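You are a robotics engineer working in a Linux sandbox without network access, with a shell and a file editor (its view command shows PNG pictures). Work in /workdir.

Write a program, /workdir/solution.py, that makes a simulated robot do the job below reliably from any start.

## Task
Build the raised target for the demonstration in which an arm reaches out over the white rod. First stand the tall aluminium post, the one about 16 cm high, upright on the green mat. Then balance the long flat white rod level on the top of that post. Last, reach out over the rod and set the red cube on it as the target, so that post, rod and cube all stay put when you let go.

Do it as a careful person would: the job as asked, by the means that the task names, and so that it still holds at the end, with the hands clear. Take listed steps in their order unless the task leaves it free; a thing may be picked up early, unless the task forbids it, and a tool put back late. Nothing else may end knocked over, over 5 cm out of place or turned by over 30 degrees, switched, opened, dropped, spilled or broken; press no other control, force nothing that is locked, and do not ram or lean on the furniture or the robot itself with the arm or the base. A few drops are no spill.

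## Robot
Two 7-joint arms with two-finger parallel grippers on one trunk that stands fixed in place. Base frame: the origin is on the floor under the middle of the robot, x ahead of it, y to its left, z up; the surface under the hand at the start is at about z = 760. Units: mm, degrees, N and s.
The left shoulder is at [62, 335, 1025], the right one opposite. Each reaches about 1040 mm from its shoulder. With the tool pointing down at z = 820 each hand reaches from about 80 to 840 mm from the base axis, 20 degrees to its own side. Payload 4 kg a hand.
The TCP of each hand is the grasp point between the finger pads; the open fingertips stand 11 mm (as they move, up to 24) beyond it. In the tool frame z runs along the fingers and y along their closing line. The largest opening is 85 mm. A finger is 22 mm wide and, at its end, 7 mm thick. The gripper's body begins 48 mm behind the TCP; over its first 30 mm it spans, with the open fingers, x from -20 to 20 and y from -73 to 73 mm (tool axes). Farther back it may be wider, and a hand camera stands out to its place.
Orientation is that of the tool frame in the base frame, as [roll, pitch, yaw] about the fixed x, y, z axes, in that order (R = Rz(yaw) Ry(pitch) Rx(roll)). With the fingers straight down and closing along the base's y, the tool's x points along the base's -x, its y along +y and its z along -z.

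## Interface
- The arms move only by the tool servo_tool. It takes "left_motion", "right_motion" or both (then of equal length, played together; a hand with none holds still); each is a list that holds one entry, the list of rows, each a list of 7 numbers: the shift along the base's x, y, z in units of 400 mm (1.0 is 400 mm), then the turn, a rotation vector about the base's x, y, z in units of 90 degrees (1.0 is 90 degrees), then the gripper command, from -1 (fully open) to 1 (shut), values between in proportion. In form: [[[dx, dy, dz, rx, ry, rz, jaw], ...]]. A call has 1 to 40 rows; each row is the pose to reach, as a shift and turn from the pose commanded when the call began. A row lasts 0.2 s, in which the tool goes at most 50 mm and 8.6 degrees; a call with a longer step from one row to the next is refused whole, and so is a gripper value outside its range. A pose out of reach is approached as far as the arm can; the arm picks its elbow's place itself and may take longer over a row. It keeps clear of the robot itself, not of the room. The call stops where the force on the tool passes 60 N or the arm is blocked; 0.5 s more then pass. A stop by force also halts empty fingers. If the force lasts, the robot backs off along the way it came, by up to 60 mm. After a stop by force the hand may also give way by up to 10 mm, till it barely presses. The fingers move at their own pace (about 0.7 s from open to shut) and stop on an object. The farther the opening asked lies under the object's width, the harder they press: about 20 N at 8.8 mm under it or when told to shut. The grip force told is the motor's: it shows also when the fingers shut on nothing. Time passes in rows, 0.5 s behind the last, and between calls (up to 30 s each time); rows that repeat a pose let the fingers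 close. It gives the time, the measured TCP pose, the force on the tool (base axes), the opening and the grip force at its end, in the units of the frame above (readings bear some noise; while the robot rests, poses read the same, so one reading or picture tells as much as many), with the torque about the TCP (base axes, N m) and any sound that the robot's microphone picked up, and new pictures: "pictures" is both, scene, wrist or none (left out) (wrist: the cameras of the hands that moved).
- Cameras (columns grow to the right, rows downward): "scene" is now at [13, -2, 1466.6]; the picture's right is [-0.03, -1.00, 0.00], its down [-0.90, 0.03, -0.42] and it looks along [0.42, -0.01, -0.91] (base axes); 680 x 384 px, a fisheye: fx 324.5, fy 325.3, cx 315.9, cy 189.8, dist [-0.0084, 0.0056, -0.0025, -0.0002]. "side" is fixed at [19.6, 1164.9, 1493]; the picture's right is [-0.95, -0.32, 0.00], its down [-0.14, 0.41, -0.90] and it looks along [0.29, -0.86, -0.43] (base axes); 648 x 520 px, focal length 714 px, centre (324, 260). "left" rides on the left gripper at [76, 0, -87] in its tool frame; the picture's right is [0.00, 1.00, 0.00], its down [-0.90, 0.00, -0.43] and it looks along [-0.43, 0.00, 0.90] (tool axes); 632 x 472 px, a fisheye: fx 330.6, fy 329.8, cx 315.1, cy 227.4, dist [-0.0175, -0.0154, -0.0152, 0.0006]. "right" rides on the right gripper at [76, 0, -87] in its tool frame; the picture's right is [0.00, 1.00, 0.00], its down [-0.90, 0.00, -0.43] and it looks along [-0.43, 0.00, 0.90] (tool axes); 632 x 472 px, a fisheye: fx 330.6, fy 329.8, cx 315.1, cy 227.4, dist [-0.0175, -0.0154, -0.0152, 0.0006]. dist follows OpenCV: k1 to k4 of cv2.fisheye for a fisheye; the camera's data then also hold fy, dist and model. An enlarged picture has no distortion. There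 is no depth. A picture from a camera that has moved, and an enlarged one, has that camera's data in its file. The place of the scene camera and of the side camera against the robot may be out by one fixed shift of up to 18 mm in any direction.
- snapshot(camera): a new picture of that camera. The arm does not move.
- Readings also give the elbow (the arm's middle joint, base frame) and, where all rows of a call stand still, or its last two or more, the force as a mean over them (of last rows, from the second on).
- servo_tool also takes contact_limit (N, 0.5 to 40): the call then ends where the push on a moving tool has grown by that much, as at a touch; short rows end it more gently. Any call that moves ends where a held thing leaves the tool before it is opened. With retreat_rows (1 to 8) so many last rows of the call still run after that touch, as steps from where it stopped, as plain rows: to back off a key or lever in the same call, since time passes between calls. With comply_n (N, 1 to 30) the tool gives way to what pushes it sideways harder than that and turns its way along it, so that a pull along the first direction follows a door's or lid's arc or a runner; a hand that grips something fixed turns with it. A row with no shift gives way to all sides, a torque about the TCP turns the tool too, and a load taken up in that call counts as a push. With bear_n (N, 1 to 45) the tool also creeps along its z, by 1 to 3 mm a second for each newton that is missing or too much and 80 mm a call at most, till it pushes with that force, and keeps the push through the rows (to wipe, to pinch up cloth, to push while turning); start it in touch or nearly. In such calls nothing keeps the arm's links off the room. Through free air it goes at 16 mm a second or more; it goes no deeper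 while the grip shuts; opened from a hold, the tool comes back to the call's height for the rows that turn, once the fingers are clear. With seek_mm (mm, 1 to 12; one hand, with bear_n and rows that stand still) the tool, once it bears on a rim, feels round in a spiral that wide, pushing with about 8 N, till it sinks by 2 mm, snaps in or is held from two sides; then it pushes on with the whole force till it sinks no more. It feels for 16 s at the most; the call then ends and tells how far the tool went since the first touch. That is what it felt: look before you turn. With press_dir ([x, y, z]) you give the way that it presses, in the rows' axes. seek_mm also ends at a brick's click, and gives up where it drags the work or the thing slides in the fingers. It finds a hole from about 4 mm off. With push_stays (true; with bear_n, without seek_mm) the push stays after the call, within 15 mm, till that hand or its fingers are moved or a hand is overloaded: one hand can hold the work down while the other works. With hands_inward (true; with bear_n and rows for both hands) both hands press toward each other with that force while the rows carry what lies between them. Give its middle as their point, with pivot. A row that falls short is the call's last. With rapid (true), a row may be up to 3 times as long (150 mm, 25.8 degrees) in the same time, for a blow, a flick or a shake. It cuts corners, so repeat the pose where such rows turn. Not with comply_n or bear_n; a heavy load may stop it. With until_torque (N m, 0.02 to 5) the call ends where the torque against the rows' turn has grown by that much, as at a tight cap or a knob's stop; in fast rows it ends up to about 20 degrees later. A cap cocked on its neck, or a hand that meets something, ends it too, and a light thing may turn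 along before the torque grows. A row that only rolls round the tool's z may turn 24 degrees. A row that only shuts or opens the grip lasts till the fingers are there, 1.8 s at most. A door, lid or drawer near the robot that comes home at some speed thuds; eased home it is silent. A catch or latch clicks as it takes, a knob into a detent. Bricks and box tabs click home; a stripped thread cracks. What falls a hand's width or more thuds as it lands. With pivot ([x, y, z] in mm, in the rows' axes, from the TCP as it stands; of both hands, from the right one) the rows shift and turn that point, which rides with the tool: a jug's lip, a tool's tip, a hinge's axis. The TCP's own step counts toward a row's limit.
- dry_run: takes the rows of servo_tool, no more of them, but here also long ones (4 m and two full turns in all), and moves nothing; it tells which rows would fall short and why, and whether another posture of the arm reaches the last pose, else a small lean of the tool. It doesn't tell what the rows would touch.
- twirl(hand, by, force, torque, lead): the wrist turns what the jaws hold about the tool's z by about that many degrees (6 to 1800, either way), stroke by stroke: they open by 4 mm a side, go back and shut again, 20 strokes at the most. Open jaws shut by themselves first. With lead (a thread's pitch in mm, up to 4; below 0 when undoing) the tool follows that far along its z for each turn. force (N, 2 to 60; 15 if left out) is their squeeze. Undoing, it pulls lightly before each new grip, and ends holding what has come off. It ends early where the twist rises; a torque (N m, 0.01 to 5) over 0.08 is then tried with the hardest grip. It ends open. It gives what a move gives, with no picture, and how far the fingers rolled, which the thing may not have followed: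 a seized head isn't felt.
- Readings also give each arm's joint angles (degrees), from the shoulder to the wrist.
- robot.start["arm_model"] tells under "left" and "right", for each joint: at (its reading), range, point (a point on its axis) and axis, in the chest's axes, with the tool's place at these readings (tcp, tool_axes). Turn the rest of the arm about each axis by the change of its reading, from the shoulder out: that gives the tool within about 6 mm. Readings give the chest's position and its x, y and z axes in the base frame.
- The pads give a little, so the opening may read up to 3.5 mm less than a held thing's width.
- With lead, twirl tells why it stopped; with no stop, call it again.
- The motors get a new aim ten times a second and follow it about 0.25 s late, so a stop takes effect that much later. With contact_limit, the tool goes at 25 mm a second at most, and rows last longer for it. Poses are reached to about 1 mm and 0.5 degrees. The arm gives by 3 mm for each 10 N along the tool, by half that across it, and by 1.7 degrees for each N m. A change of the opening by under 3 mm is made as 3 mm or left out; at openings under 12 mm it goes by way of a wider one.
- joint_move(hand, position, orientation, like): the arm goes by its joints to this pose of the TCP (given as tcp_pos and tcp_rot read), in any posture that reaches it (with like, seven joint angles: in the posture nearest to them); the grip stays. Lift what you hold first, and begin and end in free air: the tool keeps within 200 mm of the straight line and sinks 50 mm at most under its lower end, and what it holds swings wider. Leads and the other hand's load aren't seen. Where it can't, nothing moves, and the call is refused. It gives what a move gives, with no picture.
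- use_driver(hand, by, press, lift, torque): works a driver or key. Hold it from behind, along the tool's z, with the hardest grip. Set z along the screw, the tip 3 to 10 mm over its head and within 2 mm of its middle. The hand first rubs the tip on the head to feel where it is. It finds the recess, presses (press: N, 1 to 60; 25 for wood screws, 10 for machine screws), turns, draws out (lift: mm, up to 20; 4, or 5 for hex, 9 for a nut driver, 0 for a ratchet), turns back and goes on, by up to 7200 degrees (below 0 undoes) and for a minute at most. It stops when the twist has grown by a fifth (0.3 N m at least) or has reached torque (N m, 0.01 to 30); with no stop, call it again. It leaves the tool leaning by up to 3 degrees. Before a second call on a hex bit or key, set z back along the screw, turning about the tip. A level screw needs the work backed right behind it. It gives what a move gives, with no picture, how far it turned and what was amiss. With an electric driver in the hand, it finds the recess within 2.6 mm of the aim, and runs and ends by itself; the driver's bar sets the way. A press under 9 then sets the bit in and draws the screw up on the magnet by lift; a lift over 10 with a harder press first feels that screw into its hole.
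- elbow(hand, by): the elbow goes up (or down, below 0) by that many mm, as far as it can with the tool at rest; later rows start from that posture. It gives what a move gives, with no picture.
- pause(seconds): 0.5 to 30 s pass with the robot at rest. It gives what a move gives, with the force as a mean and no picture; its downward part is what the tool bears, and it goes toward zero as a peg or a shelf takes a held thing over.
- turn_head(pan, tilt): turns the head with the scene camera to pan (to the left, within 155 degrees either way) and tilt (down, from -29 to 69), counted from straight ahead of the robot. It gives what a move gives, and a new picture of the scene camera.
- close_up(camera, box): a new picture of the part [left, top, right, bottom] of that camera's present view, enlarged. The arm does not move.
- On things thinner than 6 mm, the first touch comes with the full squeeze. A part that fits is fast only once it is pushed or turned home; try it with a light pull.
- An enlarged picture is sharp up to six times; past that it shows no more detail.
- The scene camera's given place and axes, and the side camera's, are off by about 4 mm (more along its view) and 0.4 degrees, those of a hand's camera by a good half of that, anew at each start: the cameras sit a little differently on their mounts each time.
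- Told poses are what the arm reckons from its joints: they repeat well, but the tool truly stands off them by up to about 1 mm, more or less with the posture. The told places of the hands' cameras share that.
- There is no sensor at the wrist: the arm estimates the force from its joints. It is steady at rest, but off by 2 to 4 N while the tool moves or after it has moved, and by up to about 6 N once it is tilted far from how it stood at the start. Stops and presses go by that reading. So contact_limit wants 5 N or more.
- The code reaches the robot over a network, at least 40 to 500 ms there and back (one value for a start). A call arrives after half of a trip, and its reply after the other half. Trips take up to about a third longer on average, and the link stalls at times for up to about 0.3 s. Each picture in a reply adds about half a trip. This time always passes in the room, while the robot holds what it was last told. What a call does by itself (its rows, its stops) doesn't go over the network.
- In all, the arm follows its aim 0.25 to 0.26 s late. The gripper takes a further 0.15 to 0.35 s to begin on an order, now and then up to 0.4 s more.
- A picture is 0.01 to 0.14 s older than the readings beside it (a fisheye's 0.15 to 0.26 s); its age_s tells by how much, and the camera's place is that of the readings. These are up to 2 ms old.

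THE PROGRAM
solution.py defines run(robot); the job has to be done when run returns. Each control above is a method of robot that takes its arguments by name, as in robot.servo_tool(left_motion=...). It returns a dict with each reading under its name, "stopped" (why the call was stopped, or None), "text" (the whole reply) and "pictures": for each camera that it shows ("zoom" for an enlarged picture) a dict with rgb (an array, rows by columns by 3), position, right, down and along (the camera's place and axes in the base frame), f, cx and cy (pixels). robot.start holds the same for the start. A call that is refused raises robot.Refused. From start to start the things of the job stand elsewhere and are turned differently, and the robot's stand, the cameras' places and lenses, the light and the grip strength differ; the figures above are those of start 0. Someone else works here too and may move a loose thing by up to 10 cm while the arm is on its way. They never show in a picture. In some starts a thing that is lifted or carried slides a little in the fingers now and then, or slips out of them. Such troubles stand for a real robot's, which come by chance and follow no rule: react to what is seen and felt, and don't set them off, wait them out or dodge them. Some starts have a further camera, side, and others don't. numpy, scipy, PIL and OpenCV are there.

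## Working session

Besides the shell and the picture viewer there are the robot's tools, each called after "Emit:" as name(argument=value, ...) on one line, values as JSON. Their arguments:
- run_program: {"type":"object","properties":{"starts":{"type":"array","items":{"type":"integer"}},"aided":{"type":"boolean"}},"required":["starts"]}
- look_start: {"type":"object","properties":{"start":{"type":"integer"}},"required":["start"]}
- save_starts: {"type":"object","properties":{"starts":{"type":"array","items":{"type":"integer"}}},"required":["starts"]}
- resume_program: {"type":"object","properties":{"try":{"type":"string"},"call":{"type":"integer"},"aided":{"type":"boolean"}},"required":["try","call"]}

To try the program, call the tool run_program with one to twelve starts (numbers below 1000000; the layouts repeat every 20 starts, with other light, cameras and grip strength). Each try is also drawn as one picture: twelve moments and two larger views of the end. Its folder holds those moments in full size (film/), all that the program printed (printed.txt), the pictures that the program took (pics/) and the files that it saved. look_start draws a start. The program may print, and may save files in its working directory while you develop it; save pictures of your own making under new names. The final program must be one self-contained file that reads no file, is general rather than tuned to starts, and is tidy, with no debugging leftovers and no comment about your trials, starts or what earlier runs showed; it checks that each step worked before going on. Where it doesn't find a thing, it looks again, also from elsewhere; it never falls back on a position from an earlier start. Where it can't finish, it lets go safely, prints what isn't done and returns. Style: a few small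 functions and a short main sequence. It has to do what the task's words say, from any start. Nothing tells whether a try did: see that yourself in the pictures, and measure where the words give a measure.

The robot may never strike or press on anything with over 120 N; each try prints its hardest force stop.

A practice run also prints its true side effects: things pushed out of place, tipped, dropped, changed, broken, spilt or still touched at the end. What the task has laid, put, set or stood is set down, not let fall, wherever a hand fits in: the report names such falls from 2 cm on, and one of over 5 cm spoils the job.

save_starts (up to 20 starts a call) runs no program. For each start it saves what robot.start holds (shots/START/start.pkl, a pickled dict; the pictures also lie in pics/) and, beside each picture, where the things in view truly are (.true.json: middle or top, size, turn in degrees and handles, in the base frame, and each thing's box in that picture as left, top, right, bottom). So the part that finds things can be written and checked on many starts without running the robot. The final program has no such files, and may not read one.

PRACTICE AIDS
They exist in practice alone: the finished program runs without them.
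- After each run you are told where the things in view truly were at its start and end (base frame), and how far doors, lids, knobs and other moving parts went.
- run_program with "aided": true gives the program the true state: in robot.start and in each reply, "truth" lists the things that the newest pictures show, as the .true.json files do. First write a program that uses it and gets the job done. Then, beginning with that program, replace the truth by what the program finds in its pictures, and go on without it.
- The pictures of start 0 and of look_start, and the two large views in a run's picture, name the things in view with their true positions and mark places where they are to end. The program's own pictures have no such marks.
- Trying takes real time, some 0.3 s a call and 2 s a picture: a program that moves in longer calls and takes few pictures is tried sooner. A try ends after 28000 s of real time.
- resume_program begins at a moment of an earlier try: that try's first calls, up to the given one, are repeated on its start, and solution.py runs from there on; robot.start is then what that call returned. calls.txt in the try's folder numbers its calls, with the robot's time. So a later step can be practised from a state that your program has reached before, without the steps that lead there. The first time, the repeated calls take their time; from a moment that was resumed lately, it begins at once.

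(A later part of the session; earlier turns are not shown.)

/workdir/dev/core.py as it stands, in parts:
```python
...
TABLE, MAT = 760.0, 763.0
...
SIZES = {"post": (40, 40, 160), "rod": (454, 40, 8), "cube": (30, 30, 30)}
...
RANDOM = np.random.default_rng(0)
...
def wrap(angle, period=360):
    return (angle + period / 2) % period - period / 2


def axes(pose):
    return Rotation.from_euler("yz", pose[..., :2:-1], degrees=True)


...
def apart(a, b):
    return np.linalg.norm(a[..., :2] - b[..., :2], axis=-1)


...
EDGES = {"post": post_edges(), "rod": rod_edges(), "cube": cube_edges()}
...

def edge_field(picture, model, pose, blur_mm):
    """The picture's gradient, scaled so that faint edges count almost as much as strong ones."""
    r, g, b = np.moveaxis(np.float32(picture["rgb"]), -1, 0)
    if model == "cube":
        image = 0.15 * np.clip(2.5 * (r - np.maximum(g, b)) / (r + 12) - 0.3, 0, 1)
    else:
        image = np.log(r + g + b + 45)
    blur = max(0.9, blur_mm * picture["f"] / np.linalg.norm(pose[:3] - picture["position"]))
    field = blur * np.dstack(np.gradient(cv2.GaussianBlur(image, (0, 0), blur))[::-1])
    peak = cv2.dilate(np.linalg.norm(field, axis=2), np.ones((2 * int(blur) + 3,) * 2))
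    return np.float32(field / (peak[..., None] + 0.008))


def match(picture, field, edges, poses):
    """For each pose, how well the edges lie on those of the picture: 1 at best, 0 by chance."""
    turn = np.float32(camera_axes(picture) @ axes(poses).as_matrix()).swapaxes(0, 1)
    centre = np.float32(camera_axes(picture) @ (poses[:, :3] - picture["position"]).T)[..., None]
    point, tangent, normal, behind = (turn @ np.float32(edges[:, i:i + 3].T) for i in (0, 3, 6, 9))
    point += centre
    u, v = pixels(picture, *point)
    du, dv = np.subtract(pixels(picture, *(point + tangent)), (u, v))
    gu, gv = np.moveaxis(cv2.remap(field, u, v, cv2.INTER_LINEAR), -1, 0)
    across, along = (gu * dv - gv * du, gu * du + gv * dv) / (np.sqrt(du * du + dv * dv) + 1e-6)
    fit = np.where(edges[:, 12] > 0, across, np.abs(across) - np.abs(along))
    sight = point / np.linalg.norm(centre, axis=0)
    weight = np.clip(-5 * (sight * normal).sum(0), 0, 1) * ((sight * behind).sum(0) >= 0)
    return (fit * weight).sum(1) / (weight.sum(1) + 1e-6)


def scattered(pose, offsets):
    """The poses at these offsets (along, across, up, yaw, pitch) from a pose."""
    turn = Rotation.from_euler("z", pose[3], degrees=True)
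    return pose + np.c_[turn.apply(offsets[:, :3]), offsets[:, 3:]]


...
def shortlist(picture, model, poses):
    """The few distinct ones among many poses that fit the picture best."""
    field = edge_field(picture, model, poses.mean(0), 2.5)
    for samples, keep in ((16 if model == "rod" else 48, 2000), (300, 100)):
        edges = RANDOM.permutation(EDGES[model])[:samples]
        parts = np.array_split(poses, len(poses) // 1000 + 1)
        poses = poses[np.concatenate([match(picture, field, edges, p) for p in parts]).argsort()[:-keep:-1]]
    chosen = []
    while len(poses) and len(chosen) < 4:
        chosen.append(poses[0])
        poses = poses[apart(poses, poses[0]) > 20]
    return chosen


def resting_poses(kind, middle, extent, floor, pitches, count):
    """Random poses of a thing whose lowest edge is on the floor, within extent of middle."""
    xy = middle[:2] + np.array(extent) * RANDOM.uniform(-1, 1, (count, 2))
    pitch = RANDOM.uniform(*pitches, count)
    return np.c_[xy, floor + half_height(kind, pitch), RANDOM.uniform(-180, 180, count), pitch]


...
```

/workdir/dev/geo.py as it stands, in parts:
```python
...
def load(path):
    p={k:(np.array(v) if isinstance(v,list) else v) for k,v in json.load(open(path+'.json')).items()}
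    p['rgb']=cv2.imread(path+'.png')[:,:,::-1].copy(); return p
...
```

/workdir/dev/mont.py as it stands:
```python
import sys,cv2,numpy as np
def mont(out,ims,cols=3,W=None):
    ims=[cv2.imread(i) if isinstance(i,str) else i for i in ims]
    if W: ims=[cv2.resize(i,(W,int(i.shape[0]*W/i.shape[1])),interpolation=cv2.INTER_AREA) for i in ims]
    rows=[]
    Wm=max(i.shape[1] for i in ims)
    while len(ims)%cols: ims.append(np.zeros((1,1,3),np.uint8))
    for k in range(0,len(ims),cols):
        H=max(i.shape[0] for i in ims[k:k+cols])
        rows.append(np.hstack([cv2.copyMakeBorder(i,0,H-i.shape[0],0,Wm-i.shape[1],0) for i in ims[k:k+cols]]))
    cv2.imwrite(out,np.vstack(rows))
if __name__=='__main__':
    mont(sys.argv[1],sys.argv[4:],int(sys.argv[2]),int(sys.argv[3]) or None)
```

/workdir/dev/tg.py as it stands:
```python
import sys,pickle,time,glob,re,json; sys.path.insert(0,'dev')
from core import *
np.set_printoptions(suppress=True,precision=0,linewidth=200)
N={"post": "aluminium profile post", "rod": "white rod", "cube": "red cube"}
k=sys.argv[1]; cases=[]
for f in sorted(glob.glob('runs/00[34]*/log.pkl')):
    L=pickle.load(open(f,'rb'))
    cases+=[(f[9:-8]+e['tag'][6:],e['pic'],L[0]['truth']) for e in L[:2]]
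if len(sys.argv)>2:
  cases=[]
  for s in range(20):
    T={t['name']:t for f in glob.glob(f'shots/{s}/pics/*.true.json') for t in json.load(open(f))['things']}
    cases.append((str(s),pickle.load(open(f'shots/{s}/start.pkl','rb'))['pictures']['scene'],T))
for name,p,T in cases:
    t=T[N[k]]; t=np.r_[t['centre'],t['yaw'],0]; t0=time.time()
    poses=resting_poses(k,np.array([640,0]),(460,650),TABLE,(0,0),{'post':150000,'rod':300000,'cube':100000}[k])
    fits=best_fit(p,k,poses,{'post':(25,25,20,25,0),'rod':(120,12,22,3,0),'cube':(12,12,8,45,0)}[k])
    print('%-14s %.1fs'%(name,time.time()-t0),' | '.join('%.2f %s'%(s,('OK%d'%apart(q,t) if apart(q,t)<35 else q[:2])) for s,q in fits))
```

View /workdir/dev/a.png

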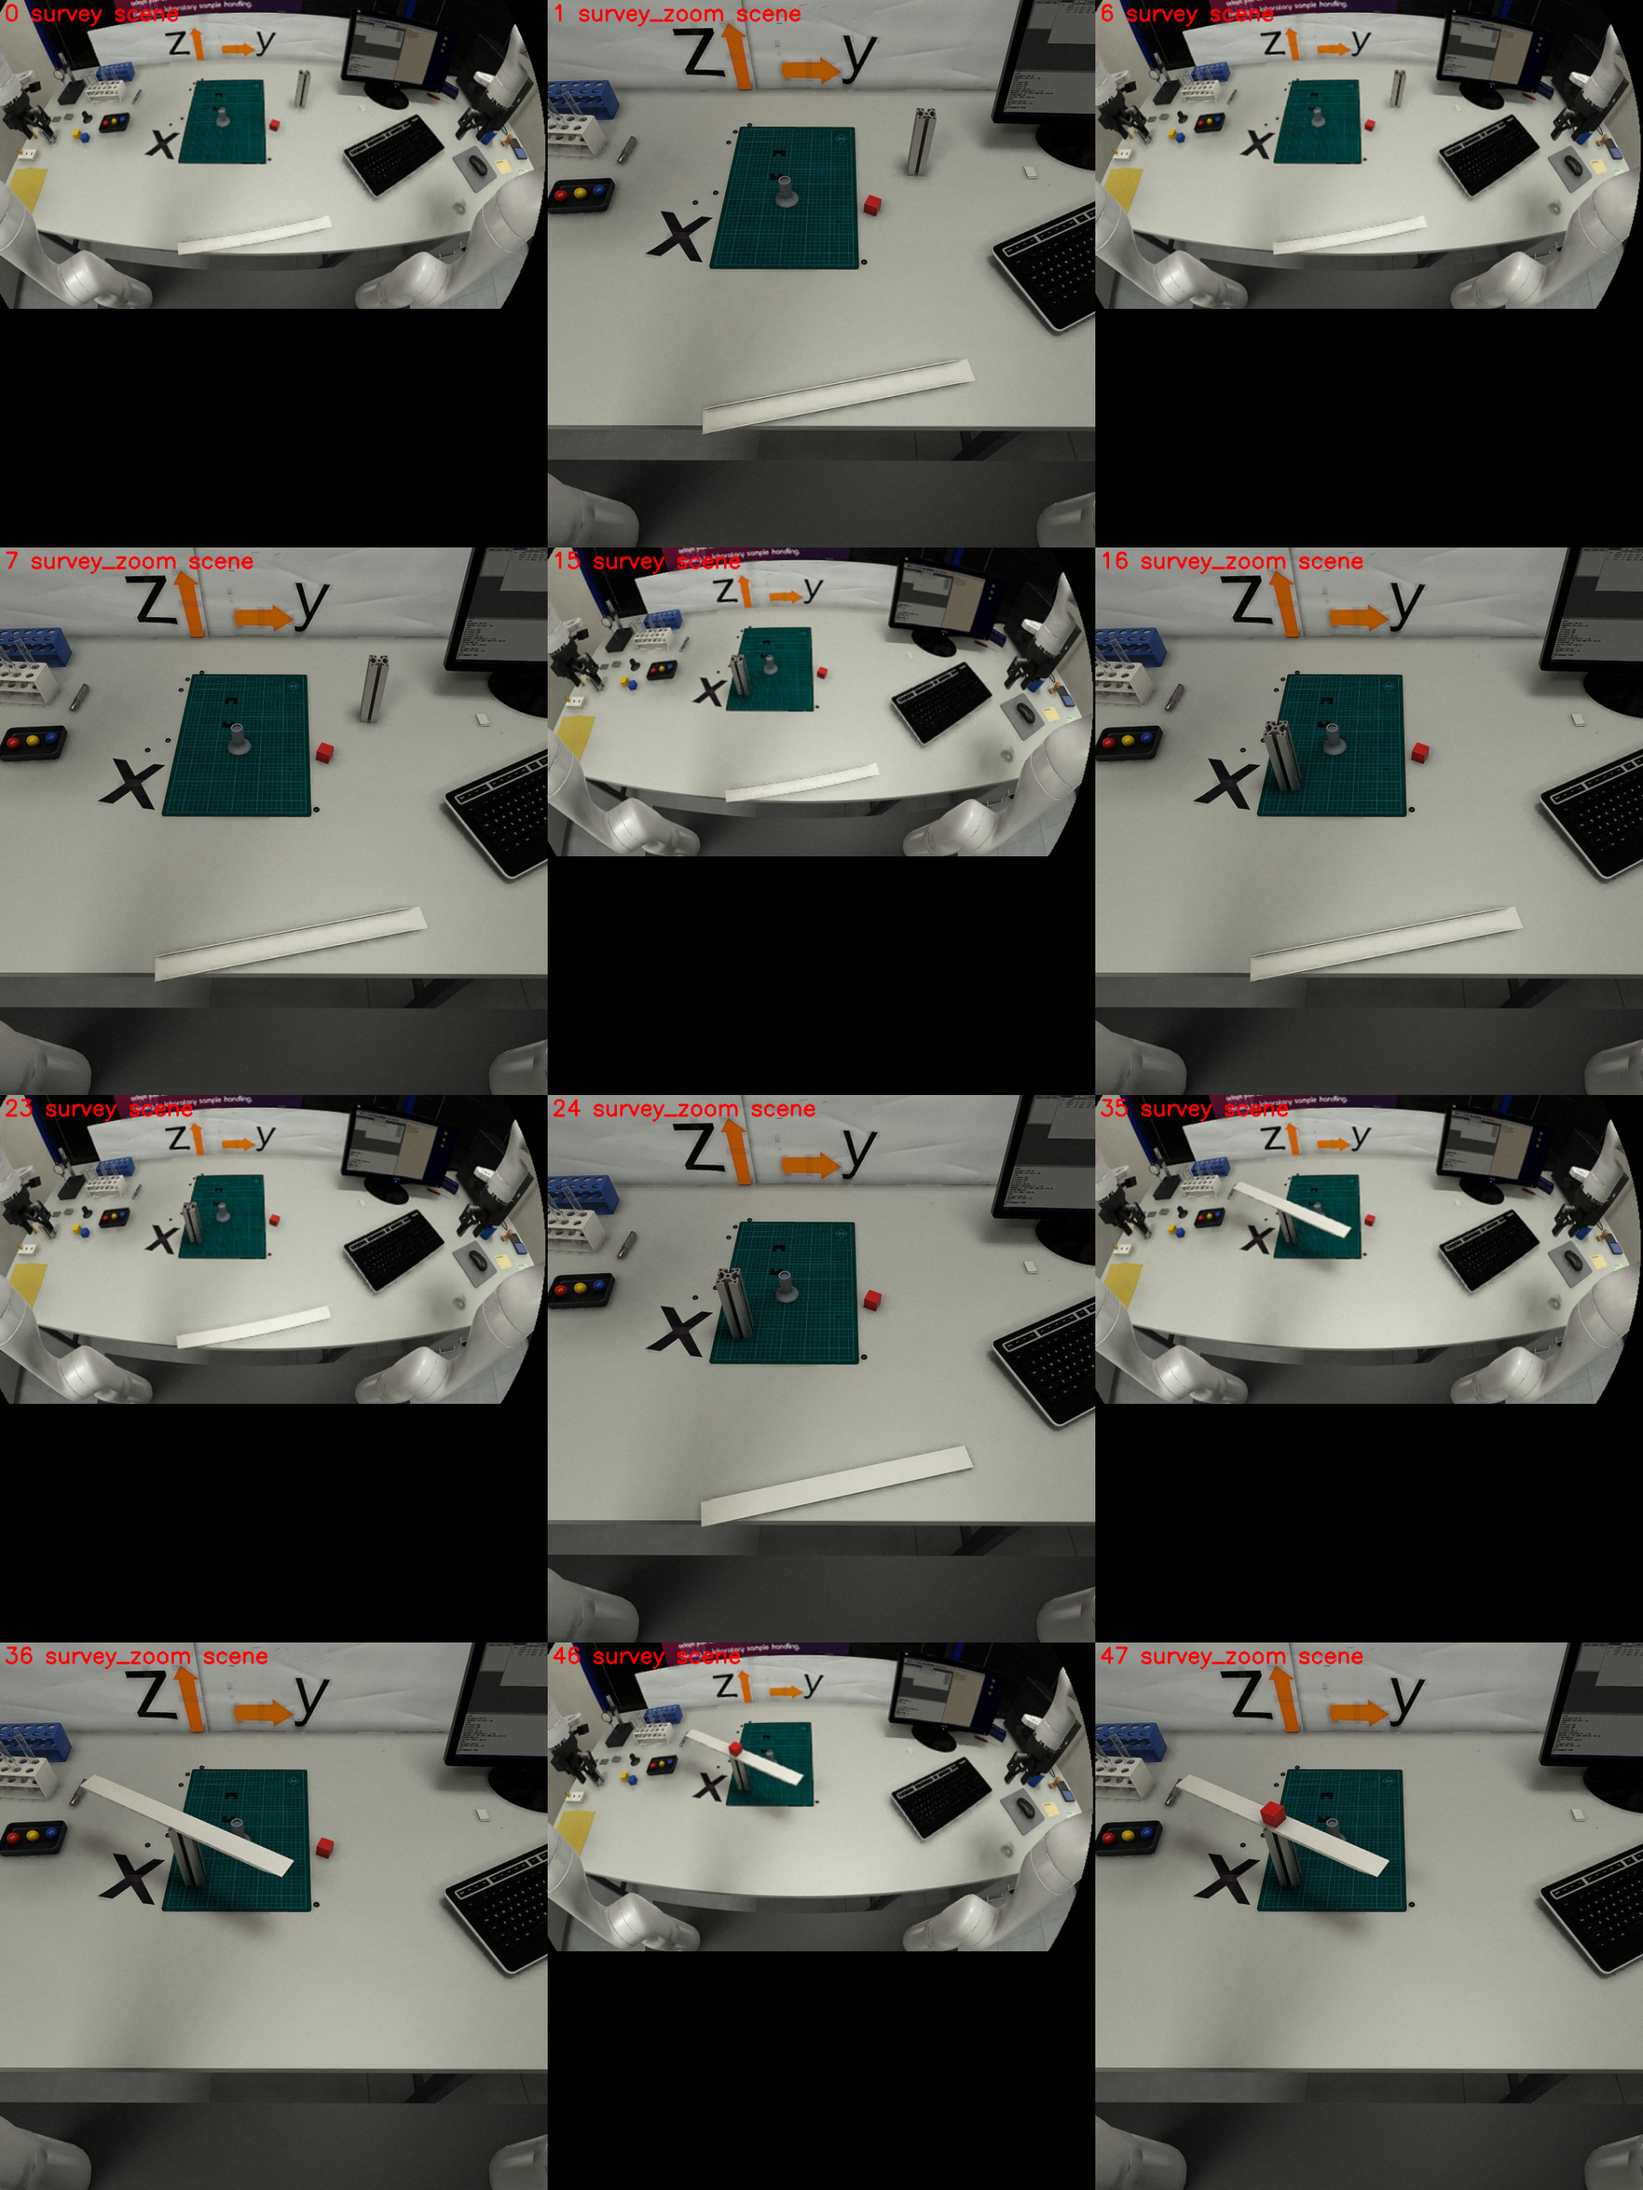

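```bash
cd /workdir; python - <<'E'
import re
s=open('dev/core.py').read()
s=s.replace('''        image = np.log(r + g + b + 45)
    blur = max(0.9, blur_mm * picture["f"] / np.linalg.norm(pose[:3] - picture["position"]))
''','''        image = np.log(r + g + b + 45)
    scale = picture["f"] / np.linalg.norm(pose[:3] - picture["position"])
    if model == "rod":
        image = cv2.morphologyEx(cv2.blur(image, (3, 3)), cv2.MORPH_TOPHAT, np.ones((int(40 * scale) * 2 + 1,) * 2))
    blur = max(0.9, blur_mm * scale)
''')
open('dev/core.py','w').write(s)
E
python dev/tg.py rod; python dev/tg.py rod all
```

```text
start0         1.4s 0.58 OK8 | 0.58 OK8 | 0.58 OK8 | 0.48 [ 602. -622.]
start0_zoom    1.4s 0.72 OK13 | 0.72 OK13 | 0.49 [753. -62.] | 0.25 [981.  29.]
start1         1.2s 0.43 [190. 400.] | 0.43 [ 563. -686.] | 0.40 [ 181. -493.] | 0.30 [1074. -632.]
start1_zoom    1.4s 0.70 OK8 | 0.70 OK8 | 0.68 OK11 | 0.37 [ 970. -202.]
start10        1.3s 0.54 OK22 | 0.54 OK21 | 0.53 OK8 | 0.37 [ 733. -547.]
start10_zoom   1.4s 0.52 OK16 | 0.51 OK16 | 0.51 OK17 | 0.38 [772. 342.]
start2         1.8s 0.57 OK20 | 0.57 OK20 | 0.34 [1027. -612.] | 0.34 [1031. -736.]
start2_zoom    1.5s 0.71 OK16 | 0.71 OK16 | 0.70 OK4 | 0.39 [686. 339.]
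start3         1.2s 0.55 OK12 | 0.50 [ 490. -539.] | 0.45 [ 608. -551.] | 0.34 [1036. -765.]
start3_zoom    1.3s 0.68 OK16 | 0.68 OK16 | 0.60 OK18 | 0.40 [542. 230.]
start4         1.2s 0.62 OK8 | 0.61 OK8 | 0.61 OK8 | 0.61 OK8
start4_zoom    1.3s 0.66 OK11 | 0.59 [ 401. -150.] | 0.33 [917. 587.] | 0.32 [894. 213.]
start7         1.1s 0.53 [1105.   35.] | 0.53 [1105.   35.] | 0.53 [1105.   35.] | 0.51 [1107.  139.]
start7_zoom    1.3s 0.59 [941. -61.] | 0.53 OK14 | 0.51 [1104.  140.] | 0.51 [1109.  140.]
0              1.3s 0.55 OK8 | 0.51 [ 498. -623.] | 0.48 [703. 230.] | 0.48 [700. 230.]
1              1.3s 0.55 [ 503. -570.] | 0.55 OK11 | 0.54 OK19 | 0.54 OK19
2              1.2s 0.54 [741. 339.] | 0.54 [741. 339.] | 0.52 OK21 | 0.48 [1070.  661.]
3              1.2s 0.47 [ 490. -544.] | 0.39 [ 922. -592.] | 0.39 [ 944. -754.] | 0.38 [ 689. -524.]
4              1.4s 0.61 OK10 | 0.61 OK10 | 0.55 [ 486. -621.] | 0.48 [707. 233.]
5              1.4s 0.56 OK8 | 0.44 [230. -40.] | 0.42 [1134. -522.] | 0.42 [1119. -515.]
6              1.5s 0.63 [ 507. -118.] | 0.63 [ 507. -118.] | 0.55 [1159. -522.] | 0.54 [1122. -508.]
7              1.4s 0.46 [1099.   78.] | 0.46 [1098.   78.] | 0.46 [1099.   78.] | 0.37 [ 794. -712.]
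8              1.3s 0.55 [747. -63.] | 0.55 [747. -63.] | 0.50 [1050. -348.] | 0.40 [1035. -476.]
9              1.3s 0.43 [1073. -427.] | 0.43 [1086. -432.] | 0.36 [ 947. -170.] | 0.33 [ 738. -555.]
10             1.2s 0.57 [ 499. -514.] | 0.53 [ 713. -497.] | 0.53 [ 714. -497.] | 0.53 [ 689. -445.]
11             1.2s 0.61 OK7 | 0.59 OK7 | 0.59 OK7 | 0.58 [ 487. -624.]
12             1.2s 0.61 [ 556. -573.] | 0.59 [828. 282.] | 0.55 [826. 281.] | 0.55 [826. 281.]
13             1.3s 0.65 OK13 | 0.65 OK13 | 0.65 OK13 | 0.38 [760. 337.]
14             1.2s 0.57 OK14 | 0.57 OK14 | 0.57 OK14 | 0.55 [ 568. -632.]
15             1.2s 0.51 OK14 | 0.42 [1049. -498.] | 0.42 [1046. -496.] | 0.40 [1007. -726.]
16             1.2s 0.61 [ 547. -579.] | 0.61 [ 547. -579.] | 0.56 OK4 | 0.42 [ 776. -596.]
17             1.2s 0.62 [277.   4.] | 0.62 [277.   4.] | 0.62 [277.   4.] | 0.52 OK10
18             1.3s 0.56 [ 495. -534.] | 0.53 [ 520. -566.] | 0.48 [1054. -635.] | 0.34 [1150. -469.]
19             1.2s 0.58 [ 534. -572.] | 0.42 [1083. -527.] | 0.39 [1087. -518.] | 0.35 [ 818. -687.]
```

```bash
cd /workdir; python - <<'E'
import re
s=open('dev/core.py').read()
s=s.replace('''    return (fit * weight).sum(1) / (weight.sum(1) + 1e-6)
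''','''    if edges[:, 0].max() > 50:
        return np.minimum(fit[:, edges[:, 1] > 0].mean(1), fit[:, edges[:, 1] < 0].mean(1))
    return (fit * weight).sum(1) / (weight.sum(1) + 1e-6)
''')
s=s.replace('''field = edge_field(picture, model, poses.mean(0), 2.5)''','''field = edge_field(picture, model, poses.mean(0), 5 if model == "rod" else 2.5)''')
s=s.replace('''poses = poses[apart(poses, poses[0]) > 20]''','''poses = poses[(np.abs(axes(poses[0]).inv().apply(poses[:, :3] - poses[0, :3])) > np.array(SIZES[model]) / 2).any(1)]''')
open('dev/core.py','w').write(s)
E
sed -i 's/(460,650)/(440,480)/; s/.rod.:300000/"rod":200000/' dev/tg.py
python dev/tg.py rod; python dev/tg.py rod all
```

```text
start0         1.1s 0.54 OK5 | 0.32 [893. 139.] | 0.25 [ 568. -421.] | 0.17 [907. 235.]
start0_zoom    1.2s 0.70 OK7 | 0.27 [911.   4.] | 0.27 [992. 212.] | 0.20 [1078. -463.]
start1         0.9s 0.50 OK20 | 0.29 [1080. -437.] | 0.27 [882. 273.] | 0.26 [893. 220.]
start1_zoom    1.1s 0.66 OK11 | 0.33 [942. 263.] | 0.23 [ 967. -212.] | 0.19 [753. 195.]
start10        1.0s 0.54 OK21 | 0.42 [ 669. -493.] | 0.31 [904. 349.] | 0.31 [741. 247.]
start10_zoom   1.1s 0.46 OK18 | 0.35 [551. 128.] | 0.34 [922. 321.] | 0.28 [922. 106.]
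start2         0.9s 0.56 OK19 | 0.50 [ 609. -532.] | 0.33 [896. 339.] | 0.31 [914. 241.]
start2_zoom    1.0s 0.66 OK3 | 0.33 [894. 312.] | 0.16 [1158.  287.] | 0.15 [1107. -372.]
start3         0.9s 0.52 OK13 | 0.35 [861. 304.] | 0.30 [1043.   -5.] | 0.25 [ 579. -358.]
start3_zoom    1.0s 0.66 OK13 | 0.39 [541. 230.] | 0.31 [914. 297.] | 0.25 [1049. -279.]
start4         0.9s 0.61 OK8 | 0.33 [858. 227.] | 0.31 [ 932. -401.] | 0.29 [ 933. -436.]
start4_zoom    1.1s 0.53 OK10 | 0.32 [ 744. -320.] | 0.23 [861. 216.] | 0.22 [889. 136.]
start7         0.9s 0.58 OK21 | 0.49 [1091.  141.] | 0.43 [959. -52.] | 0.31 [ 623. -462.]
start7_zoom    1.0s 0.57 [927. -62.] | 0.48 [1086.  142.] | 0.46 OK16 | 0.27 [756. -65.]
0              1.0s 0.53 OK5 | 0.38 [739. 241.] | 0.31 [965. 309.] | 0.24 [1059.  282.]
1              1.0s 0.53 OK18 | 0.38 [779. 293.] | 0.35 [704. 377.] | 0.30 [ 943. -238.]
2              0.9s 0.50 OK20 | 0.44 [ 634. -440.] | 0.37 [735. 331.] | 0.35 [ 861. -322.]
3              0.9s 0.51 OK17 | 0.31 [773. 330.] | 0.28 [989. 146.] | 0.22 [ 726. -359.]
4              1.0s 0.60 OK10 | 0.38 [1031.   80.] | 0.32 [680. 220.] | 0.32 [ 771. -381.]
5              1.1s 0.50 OK5 | 0.38 [884. 266.] | 0.29 [1054. -481.] | 0.26 [ 566. -382.]
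6              1.2s 0.63 [ 507. -118.] | 0.53 [1125. -511.] | 0.39 [968. 341.] | 0.36 [759. 291.]
7              1.0s 0.45 OK6 | 0.45 [1089.  133.] | 0.45 [1094. -420.] | 0.40 [ 661. -562.]
8              1.0s 0.50 [1045. -347.] | 0.45 OK16 | 0.45 [730. -59.] | 0.30 [968. -55.]
9              1.4s 0.50 OK16 | 0.42 [1074. -428.] | 0.38 [ 655. -491.] | 0.32 [1056. -204.]
10             1.5s 0.39 [554. 221.] | 0.39 [397.  67.] | 0.37 [ 905. -332.] | 0.32 [1120.  441.]
11             1.5s 0.59 OK7 | 0.39 [538.  17.] | 0.33 [1109.  104.] | 0.25 [829.  86.]
12             1.2s 0.49 OK12 | 0.36 [928. 263.] | 0.29 [1073. -470.] | 0.25 [977. -37.]
13             1.1s 0.65 OK13 | 0.33 [925. 192.] | 0.30 [1026. -455.] | 0.24 [1043.  252.]
14             1.0s 0.51 OK11 | 0.38 [967. 475.] | 0.29 [926. -43.] | 0.17 [936. -64.]
15             1.0s 0.50 OK15 | 0.41 [1047. -314.] | 0.38 [ 618. -429.] | 0.28 [732. 474.]
16             1.0s 0.52 OK5 | 0.33 [934. 219.] | 0.31 [788. 426.] | 0.30 [1018. -320.]
17             1.0s 0.60 [276.   4.] | 0.43 OK9 | 0.37 [723. 426.] | 0.34 [778. 440.]
18             0.9s 0.41 [1033.  410.] | 0.37 [920. 211.] | 0.33 [ 575. -336.] | 0.26 [1073. -517.]
19             1.0s 0.40 [984. 491.] | 0.37 [820. 285.] | 0.35 OK14 | 0.31 [832. 383.]
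```

```bash
cd /workdir; cat > dev/t1.py <<'E'
import sys,pickle; sys.path.insert(0,'dev')
from core import *
from mont import mont
ims=[]
ps=[pickle.load(open(f'runs/004_start{s}/log.pkl','rb'))[1]['pic'] for s in (7,10)]+[pickle.load(open(f'shots/{s}/start.pkl','rb'))['pictures']['scene'] for s in (17,18)]
for p in ps:
    image=np.log(np.float32(p['rgb']).sum(2)+45); scale=p['f']/900
    th=cv2.morphologyEx(cv2.blur(image, (3, 3)), cv2.MORPH_TOPHAT, np.ones((int(40 * scale) * 2 + 1,) * 2))
    ims+=[p['rgb'][...,::-1].copy(),cv2.cvtColor(np.uint8(np.clip(th*1000,0,255)),cv2.COLOR_GRAY2BGR)]
mont('dev/a.png',ims,4,480)
E
python dev/t1.py
```

```text
(no output)
```

View /workdir/dev/a.png

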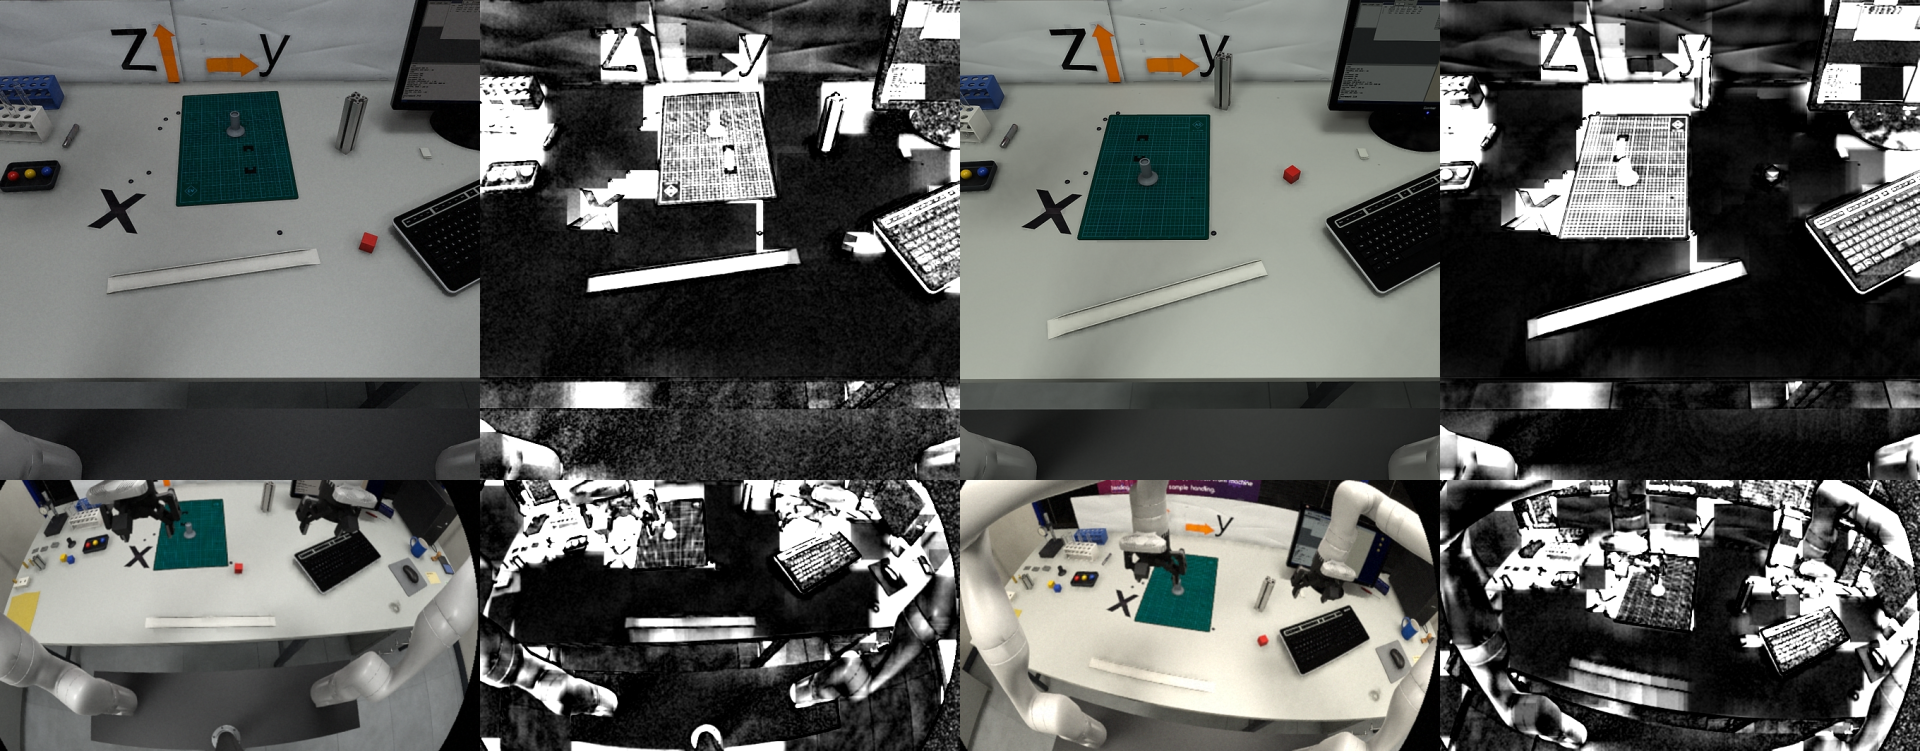

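```bash
cd /workdir; python - <<'E'
import re
s=open('dev/core.py').read()
s=s.replace('''        image = cv2.morphologyEx(cv2.blur(image, (3, 3)), cv2.MORPH_TOPHAT, np.ones((int(40 * scale) * 2 + 1,) * 2))
''','''        window = np.ones((int(40 * scale) * 2 + 1,) * 2)
        table = cv2.morphologyEx(cv2.morphologyEx(cv2.blur(image, (3, 3)), cv2.MORPH_CLOSE, window), cv2.MORPH_OPEN, window)
        image = np.maximum(image - table, -0.02)
''')
open('dev/core.py','w').write(s)
s=open('dev/t1.py').read()
s=s.replace("    ims+=","    window = np.ones((int(40 * scale) * 2 + 1,) * 2); th=image+.02-cv2.morphologyEx(cv2.morphologyEx(cv2.blur(image, (3, 3)), cv2.MORPH_CLOSE, window), cv2.MORPH_OPEN, window)\n    ims+=")
open('dev/t1.py','w').write(s)
E
python dev/t1.py; python dev/tg.py rod; python dev/tg.py rod all
```

```text
start0         1.0s 0.37 OK9 | 0.20 [973.   9.] | 0.18 [792. 435.] | 0.16 [859. -85.]
start0_zoom    1.3s 0.59 OK13 | 0.38 [239.  -3.] | 0.14 [760.  75.] | 0.13 [954. 133.]
start1         1.1s 0.42 OK20 | 0.42 OK20 | 0.29 [ 425. -572.] | 0.20 [976. 177.]
start1_zoom    1.3s 0.62 OK7 | 0.51 [256.  43.] | 0.13 [988. 176.] | 0.13 [1060. -387.]
start10        1.1s 0.37 OK21 | 0.33 [ 749. -552.] | 0.30 [ 439. -548.] | 0.23 [982. 195.]
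start10_zoom   1.4s 0.62 OK6 | 0.16 [762. 332.] | 0.15 [1039. -418.] | 0.07 [967. 186.]
start2         1.1s 0.33 OK19 | 0.32 [ 742. -569.] | 0.18 [ 890. -433.] | 0.17 [976. 123.]
start2_zoom    1.4s 0.52 OK4 | 0.19 [ 702. -430.] | 0.13 [965. 226.] | 0.13 [1027. -451.]
start3         1.1s 0.38 OK14 | 0.26 [ 725. -565.] | 0.24 [ 426. -576.] | 0.17 [972. 191.]
start3_zoom    1.2s 0.56 OK16 | 0.36 [283. 310.] | 0.14 [756. 315.] | 0.13 [955. 198.]
start4         0.9s 0.42 OK8 | 0.31 [ 532. -157.] | 0.18 [959. 129.]
start4_zoom    1.1s 0.29 OK10 | 0.13 [949. 124.] | 0.13 [713. -77.]
start7         1.0s 0.38 OK5 | 0.35 [1081.  203.] | 0.26 [ 415. -547.] | 0.22 [858. 220.]
start7_zoom    1.3s 0.58 OK5 | 0.39 [414. 186.] | 0.38 [1074.  162.] | 0.11 [877.  57.]
0              1.2s 0.38 OK9 | 0.24 [777. 440.] | 0.21 [ 242. -451.] | 0.13 [ 301. -406.]
1              1.0s 0.34 OK9 | 0.30 [974. 234.] | 0.25 [994.  54.] | 0.21 [908. 235.]
2              1.0s 0.35 OK7 | 0.33 [848. 336.] | 0.32 [654. 339.] | 0.23 [ 710. -433.]
3              1.0s 0.31 OK15 | 0.27 [958. 180.] | 0.23 [902. 175.] | 0.22 [965. 184.]
4              1.0s 0.40 OK11 | 0.30 [1025.  209.] | 0.24 [1008.  -25.] | 0.21 [1013.  258.]
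5              1.0s 0.35 OK9 | 0.22 [944.  29.] | 0.19 [770. 117.] | 0.17 [ 882. -481.]
6              0.9s 0.38 [ 506. -118.] | 0.31 [977. 245.]
7              1.3s 0.37 OK11 | 0.35 [1088.  138.] | 0.30 OK25 | 0.20 [1027.  197.]
8              1.1s 0.43 [1040. -448.] | 0.42 [1062. -362.] | 0.37 OK10 | 0.21 [965. 348.]
9              1.0s 0.35 [1042. -396.] | 0.32 OK16 | 0.29 [ 716. -503.] | 0.24 [1019.  436.]
10             1.1s 0.36 [ 730. -535.] | 0.33 OK14 | 0.24 [1048.  492.] | 0.19 [986.  95.]
11             1.1s 0.42 OK10 | 0.30 [ 513. -145.] | 0.23 [977. 195.] | 0.13 [ 219. -206.]
12             1.0s 0.44 OK11 | 0.26 [855. 276.] | 0.23 [ 948. -475.] | 0.23 [1035.  177.]
13             1.1s 0.36 OK11 | 0.22 [ 764. -575.] | 0.21 [971. 288.] | 0.21 [ 997. -269.]
14             1.1s 0.40 OK11 | 0.28 [1060.  194.] | 0.23 [1057.  481.] | 0.14 [281. 240.]
15             1.0s 0.37 OK15 | 0.28 [1037. -503.] | 0.25 [1050. -333.] | 0.20 [1028. -335.]
16             1.0s 0.34 OK10 | 0.23 [1009.  239.] | 0.23 [1033.  147.] | 0.20 [1039.   26.]
17             1.0s 0.37 OK9 | 0.24 [925. 142.] | 0.20 [ 692. -487.] | 0.18 [1009.  164.]
18             1.0s 0.30 [1001.  242.] | 0.27 [ 740. -554.] | 0.24 [1059.  257.] | 0.21 OK8
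19             1.0s 0.39 OK8 | 0.32 [1009.  208.] | 0.28 [270. 325.] | 0.19 [1021.  -23.]
```

View /workdir/dev/a.png

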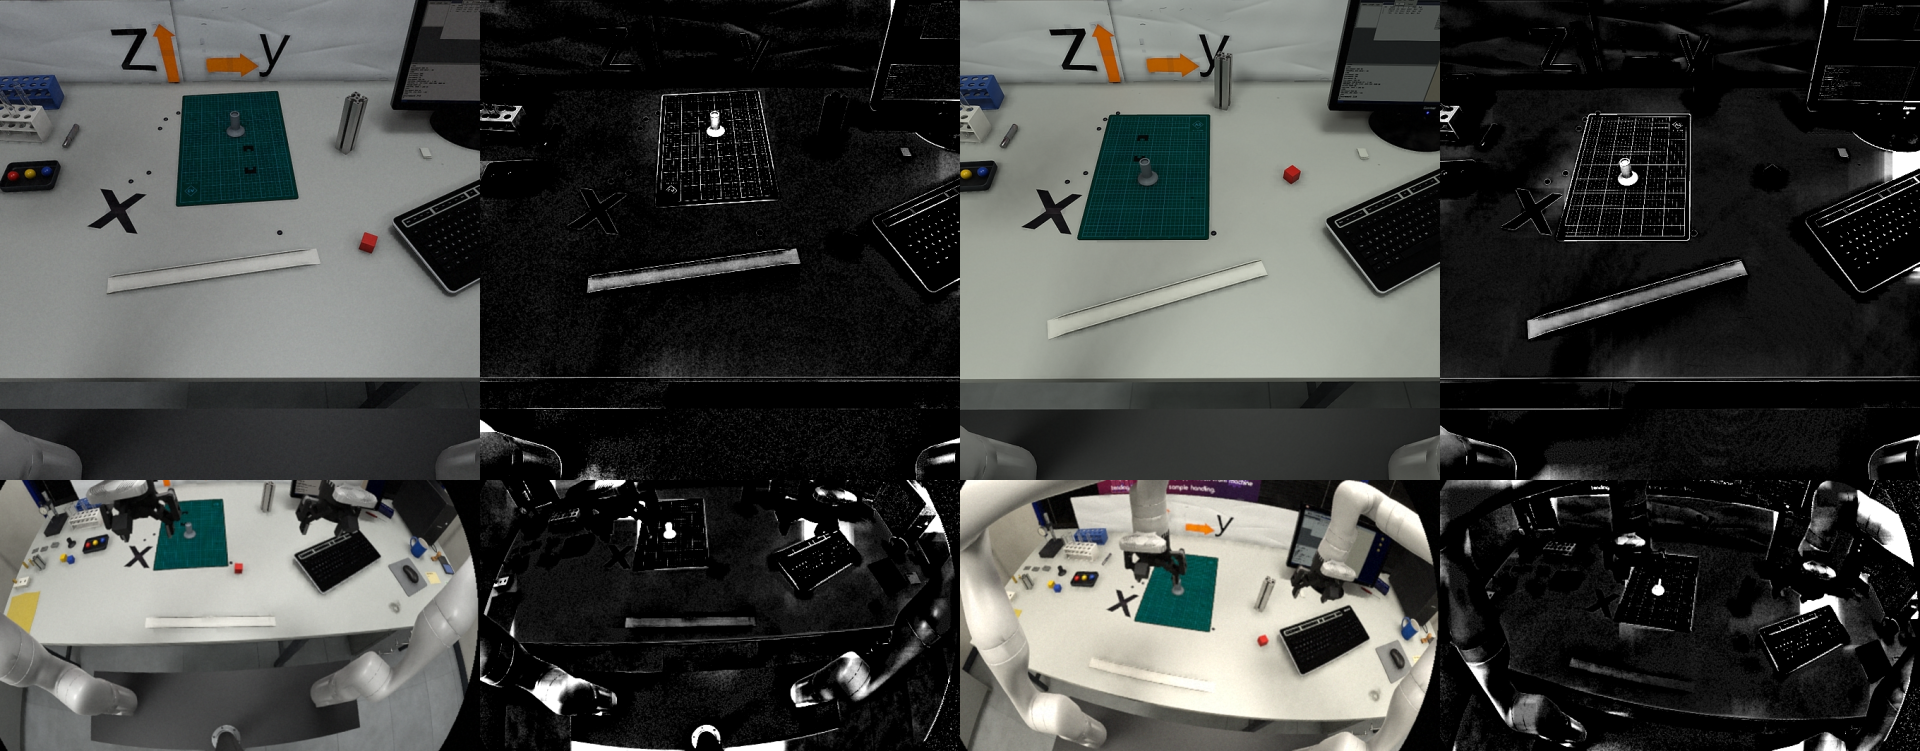

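```bash
cd /workdir; python - <<'E'
import re
s=open('dev/core.py').read()
a=s.index('def edge_field'); b=s.index('def match')
s=s[:a]+'''def layers(picture, model, scale):
    """The images in which a thing is bright: redness, brightness, or that over the table's."""
    r, g, b = np.moveaxis(np.float32(picture["rgb"]), -1, 0)
    if model == "cube":
        return [0.15 * np.clip(2.5 * (r - np.maximum(g, b)) / (r + 12) - 0.3, 0, 1)]
    brightness = np.log(r + g + b + 45)
    if model != "rod":
        return [brightness]
    table = cv2.blur(brightness, (3, 3))
    for step in (cv2.MORPH_CLOSE, cv2.MORPH_OPEN):
        table = cv2.morphologyEx(table, step, np.ones((int(40 * scale) * 2 + 1,) * 2))
    return [brightness, np.maximum(brightness - table, -0.02)]


def edge_field(picture, model, pose, blur_mm):
    """The picture's gradient, scaled so that faint edges count almost as much as strong ones."""
    scale = picture["f"] / np.linalg.norm(pose[:3] - picture["position"])
    blur, fields = max(0.9, blur_mm * scale), []
    for image in layers(picture, model, scale):
        field = blur * np.dstack(np.gradient(cv2.GaussianBlur(image, (0, 0), blur))[::-1])
        peak = cv2.dilate(np.linalg.norm(field, axis=2), np.ones((2 * int(blur) + 3,) * 2))
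        fields.append(field / (peak[..., None] + 0.008))
    return np.mean(fields, 0, dtype=np.float32)


'''+s[b:]
open('dev/core.py','w').write(s)
E
python dev/tg.py rod; python dev/tg.py rod all | cut -c1-75; cat dev/tl.py
```

```text
start0         1.3s 0.34 OK14 | 0.22 [241. -72.] | 0.17 [ 874. -307.] | 0.17 [825. 458.]
start0_zoom    1.6s 0.19 OK9 | 0.16 [ 226. -145.] | 0.15 [ 866. -300.] | 0.13 [943. 526.]
start1         1.1s 0.43 OK20 | 0.26 [ 425. -572.] | 0.20 [216. 450.] | 0.17 [1046.  -91.]
start1_zoom    1.5s 0.60 OK10 | 0.15 [1072. -389.] | 0.15 [924. 175.] | 0.09 [236. 123.]
start10        1.1s 0.31 OK21 | 0.27 [ 452. -576.] | 0.24 [1045. -317.] | 0.19 [901. 331.]
start10_zoom   1.5s 0.19 [882. 192.] | 0.17 OK7 | 0.15 [878. 326.] | 0.14 [ 726. -460.]
start2         1.1s 0.42 OK19 | 0.25 [1064. -371.] | 0.21 [891. 344.] | 0.17 [691.  56.]
start2_zoom    1.5s 0.59 OK4 | 0.18 [ 703. -430.] | 0.16 [1069. -341.] | 0.14 [684. 349.]
start3         1.4s 0.36 OK15 | 0.24 [1037. -337.] | 0.23 [ 717. -499.] | 0.20 [870. 310.]
start3_zoom    1.5s 0.58 OK14 | 0.20 [1051. -322.] | 0.19 [922. 174.] | 0.16 [865. 307.]
start4         1.2s 0.50 OK12 | 0.36 [ 566. -158.] | 0.21 [776. 439.] | 0.20 [766. 553.]
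start4_zoom    1.6s 0.47 OK11 | 0.32 [ 492. -157.] | 0.25 [ 501. -108.] | 0.14 [ 602. -380.]
start7         1.2s 0.45 [1082.  145.] | 0.39 [1093.   55.] | 0.34 OK21 | 0.21 [ 390. -514.]
start7_zoom    1.5s 0.45 OK6 | 0.44 [1096.  115.] | 0.19 [932.  58.] | 0.18 [1084. -395.]
0              1.6s 0.37 OK17 | 0.22 [243. -69.] | 0.18 [ 420. -353.] | 0.1
1              1.3s 0.40 OK18 | 0.25 [986. 234.] | 0.25 [928. 239.] | 0.21 
2              1.2s 0.39 OK21 | 0.33 [676. 331.] | 0.31 [331. 101.] | 0.23 
3              1.1s 0.32 OK1 | 0.29 [975. 186.] | 0.28 [891. 180.] | 0.25 [
4              1.1s 0.46 OK11 | 0.34 [1049.   78.] | 0.33 [1024.  267.] | 0
5              1.2s 0.35 OK4 | 0.23 [885. 265.] | 0.23 [217. -41.] | 0.18 [
6              1.2s 0.50 [ 507. -118.] | 0.27 [973. 242.] | 0.26 [787. 471.
7              1.2s 0.42 [1090.  135.] | 0.33 OK11 | 0.27 [886. 235.] | 0.2
8              1.1s 0.43 [1054. -448.] | 0.33 [1070. -363.] | 0.30 OK18 | 0
9              1.2s 0.37 [1081. -427.] | 0.29 [422. 201.] | 0.27 [1066. -41
10             1.3s 0.33 [ 907. -320.] | 0.25 [1048.  491.] | 0.23 [429. -3
11             1.3s 0.48 OK9 | 0.34 OK18 | 0.25 [980. 194.] | 0.20 [ 380. -
12             1.1s 0.36 OK12 | 0.30 [961. 278.] | 0.23 [931. -50.] | 0.19 
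13             1.1s 0.47 OK11 | 0.25 [901.  98.] | 0.22 [1054. -233.] | 0.2
14             1.1s 0.31 OK12 | 0.28 [852. 438.] | 0.27 [1095.  212.] | 0.1
15             1.1s 0.35 [ 716. -547.] | 0.32 OK16 | 0.30 [1033. -316.] | 0
16             1.1s 0.33 OK10 | 0.23 [949. 241.] | 0.18 [651. 129.] | 0.15 
17             1.2s 0.28 [274.  21.] | 0.28 [859. 467.] | 0.21 [ 711. -431.
18             1.2s 0.31 [1039.  262.] | 0.31 OK8 | 0.30 [1062.  402.] | 0.
19             1.3s 0.32 OK8 | 0.26 [1012.  208.] | 0.23 [269. 324.] | 0.23
import sys,pickle,time,glob,re; sys.path.insert(0,'dev')
from vis import *
from collections import defaultdict
np.set_printoptions(suppress=True,precision=1,linewidth=200)
N={"post": "aluminium profile post", "rod": "white rod", "cube": "red cube"}
R=defaultdict(list)
rng=np.random.default_rng(1)
for f in sorted(glob.glob('runs/00[34]*/log.pkl')):
    for e in pickle.load(open(f,'rb')):
        kinds=[e['tag'].split('_')[0]] if 'survey' not in e['tag'] else []
        if e['tag']=='cube_held': kinds=['cube','rod']
        if e['tag'] in('rod_held_zoom','rod_beside'): kinds=['post','rod']
        if 'done' in e['tag'] and 'zoom' in e['tag']: kinds=list({'post',kinds[0]})
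        if not re.search(sys.argv[1],e['tag']): continue
        for k in kinds:
            if N[k] not in e['truth'] or 'lost' in e['tag']: continue
            t=e['truth'][N[k]]; T=np.r_[t['centre'],t['yaw'],0]
            sp=np.array([4,4,3,3 if k!='rod' else 1,0.])
            if e['cam']=='scene': sp=np.array([10,10,8,3 if k!='rod' else 1,0.])
            g=T+sp*rng.uniform(-1,1,5)*0.7
            t0=time.time(); p,s=refine(e['pic'],k,g,sp); dt=time.time()-t0
            d=p-T; a=np.radians(T[3])
            if k=='rod': d[:2]=[d[0]*np.cos(a)+d[1]*np.sin(a),-d[0]*np.sin(a)+d[1]*np.cos(a)]
            R[e['tag'],k].append(np.r_[d[:4],s,dt])
for key,v in R.items():
    v=np.array(v); print('%-16s %-5s n%d'%(*key,len(v)),'rms',np.sqrt((v[:,:4]**2).mean(0)),'max',np.abs(v[:,:4]).max(0),'score',(100*v[:,4]).round().astype(int),'t %.2f'%v[:,5].mean())
```

```bash
cd /workdir; cat > dev/t2.py <<'E'
import sys,pickle,time,glob,re,json; sys.path.insert(0,'dev')
import core
from core import *
np.set_printoptions(suppress=True,precision=0,linewidth=200)
cases=[]
for f in sorted(glob.glob('runs/00[34]*/log.pkl')):
    L=pickle.load(open(f,'rb'))
    cases+=[(f[9:-8]+e['tag'][6:],e['pic'],L[0]['truth']) for e in L[1:2]]
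for s in range(20):
    T={t['name']:t for f in glob.glob(f'shots/{s}/pics/*.true.json') for t in json.load(open(f))['things']}
    cases.append((str(s),pickle.load(open(f'shots/{s}/start.pkl','rb'))['pictures']['scene'],T))
def ref(picture, model, guess, limits, field):
    mean, cover = np.zeros(5), np.eye(5) / 4
    for count in (400, 160, 160, 160, 160, 160,160,160):
            trials = np.clip(RANDOM.multivariate_normal(mean, cover, count), -1, 1)
            best = trials[match(picture, field, EDGES[model], scattered(guess, trials * limits)).argsort()[-16:]]
            cover = 0.3 * cover + 0.7 * (best - mean).T @ (best - mean) / len(best)
            mean = best.mean(0)
    pose = scattered(guess, mean[None] * limits)
    return match(picture, field, EDGES[model], pose)[0], pose[0]
L0=core.layers
for name,sel in (('plain',[0]),('filt',[1]),('both',[0,1])):
  core.layers=lambda *a:[L0(*a)[i] for i in sel]
  for blur in (3,5):
    out=[]
    for nm,p,T in cases:
        t=T['white rod']; t=np.r_[t['centre'],t['yaw'],0]
        poses=resting_poses('rod',np.array([590,0]),(400,450),TABLE,(0,0),100000)
        field=edge_field(p,'rod',t,blur)
        fits=[ref(p,'rod',g,(120,8,0,3,0),field) for g in shortlist(p,'rod',poses)]
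        off=lambda q:abs(axes(t).inv().apply(q[:3]-t[:3])[1])<25 and abs(wrap(q[3]-t[3],180))<5
        out.append((max([s for s,q in fits if off(q)]+[0]),max([s for s,q in fits if not off(q)]+[0])))
    out=np.array(out)*100
    print(name,blur,'\n',out[:,0].astype(int),'\n',out[:,1].astype(int))
E
python dev/t2.py
```

```text
plain 3 
 [ 0  0  0 32  0 45  0 45 37 45 42 55 45 57  0  0 36 23 58  0 61 21 28 35  0 37  0] 
 [23 25 23 29 22 45 30 35 34 37 32 36 30 25 32 39 28 33 25 31 25 28 37 25 40 25 27]
plain 5 
 [ 0  0  0 45  0 53  0 55 60 55 53 64 55 61  0  0 49  0 67 37 69  0  0  0  0 48  0] 
 [29 32 28 26 25 47 30 35 35 38 32 40 39 31 36 42 31 36 32 37 31 32 44 35 51 30 33]
filt 3 
 [54 61 62 48 49 42 59 42 38 39 34 42 39 35 37 40 35 33 46 45 38 39 40 40 36 26 42] 
 [24 23 20 22 21 26 20 20 28 30 32 19 18 23 22 27 25 37 20 15 23 18 36 16 20 22 30]
filt 5 
 [49 54 63 43 49 47 54 53 46 54 43 52 51 45 51 55 49 45 57 60 51 53 54 53 51 35 59] 
 [37 38 30 32 31 33 25 20 39 38 39 27 34 38 26 34 31 32 27 28 31 21 30 21 21 28 41]
both 3 
 [30 34 25 19 28 43 25 41 44 41 37 48 42 42 31 32 34 28 52 38 50 34 34 37 29  0 34] 
 [19 16 18 21 19 18 23 21 23 31 28 23 22 23 25 25 21 20 23 21 21 19 35 20 29 19 23]
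both 5 
 [42 49 38 31 41 48 40 54 40 55 48 58 53 53 46 48 36 39 62 49 60 48 48 49 44 41 39] 
 [26 20 20 24 23 24 27 23 29 38 29 27 26 29 28 29 24 25 27 30 25 24 39 23 29 26 32]
```

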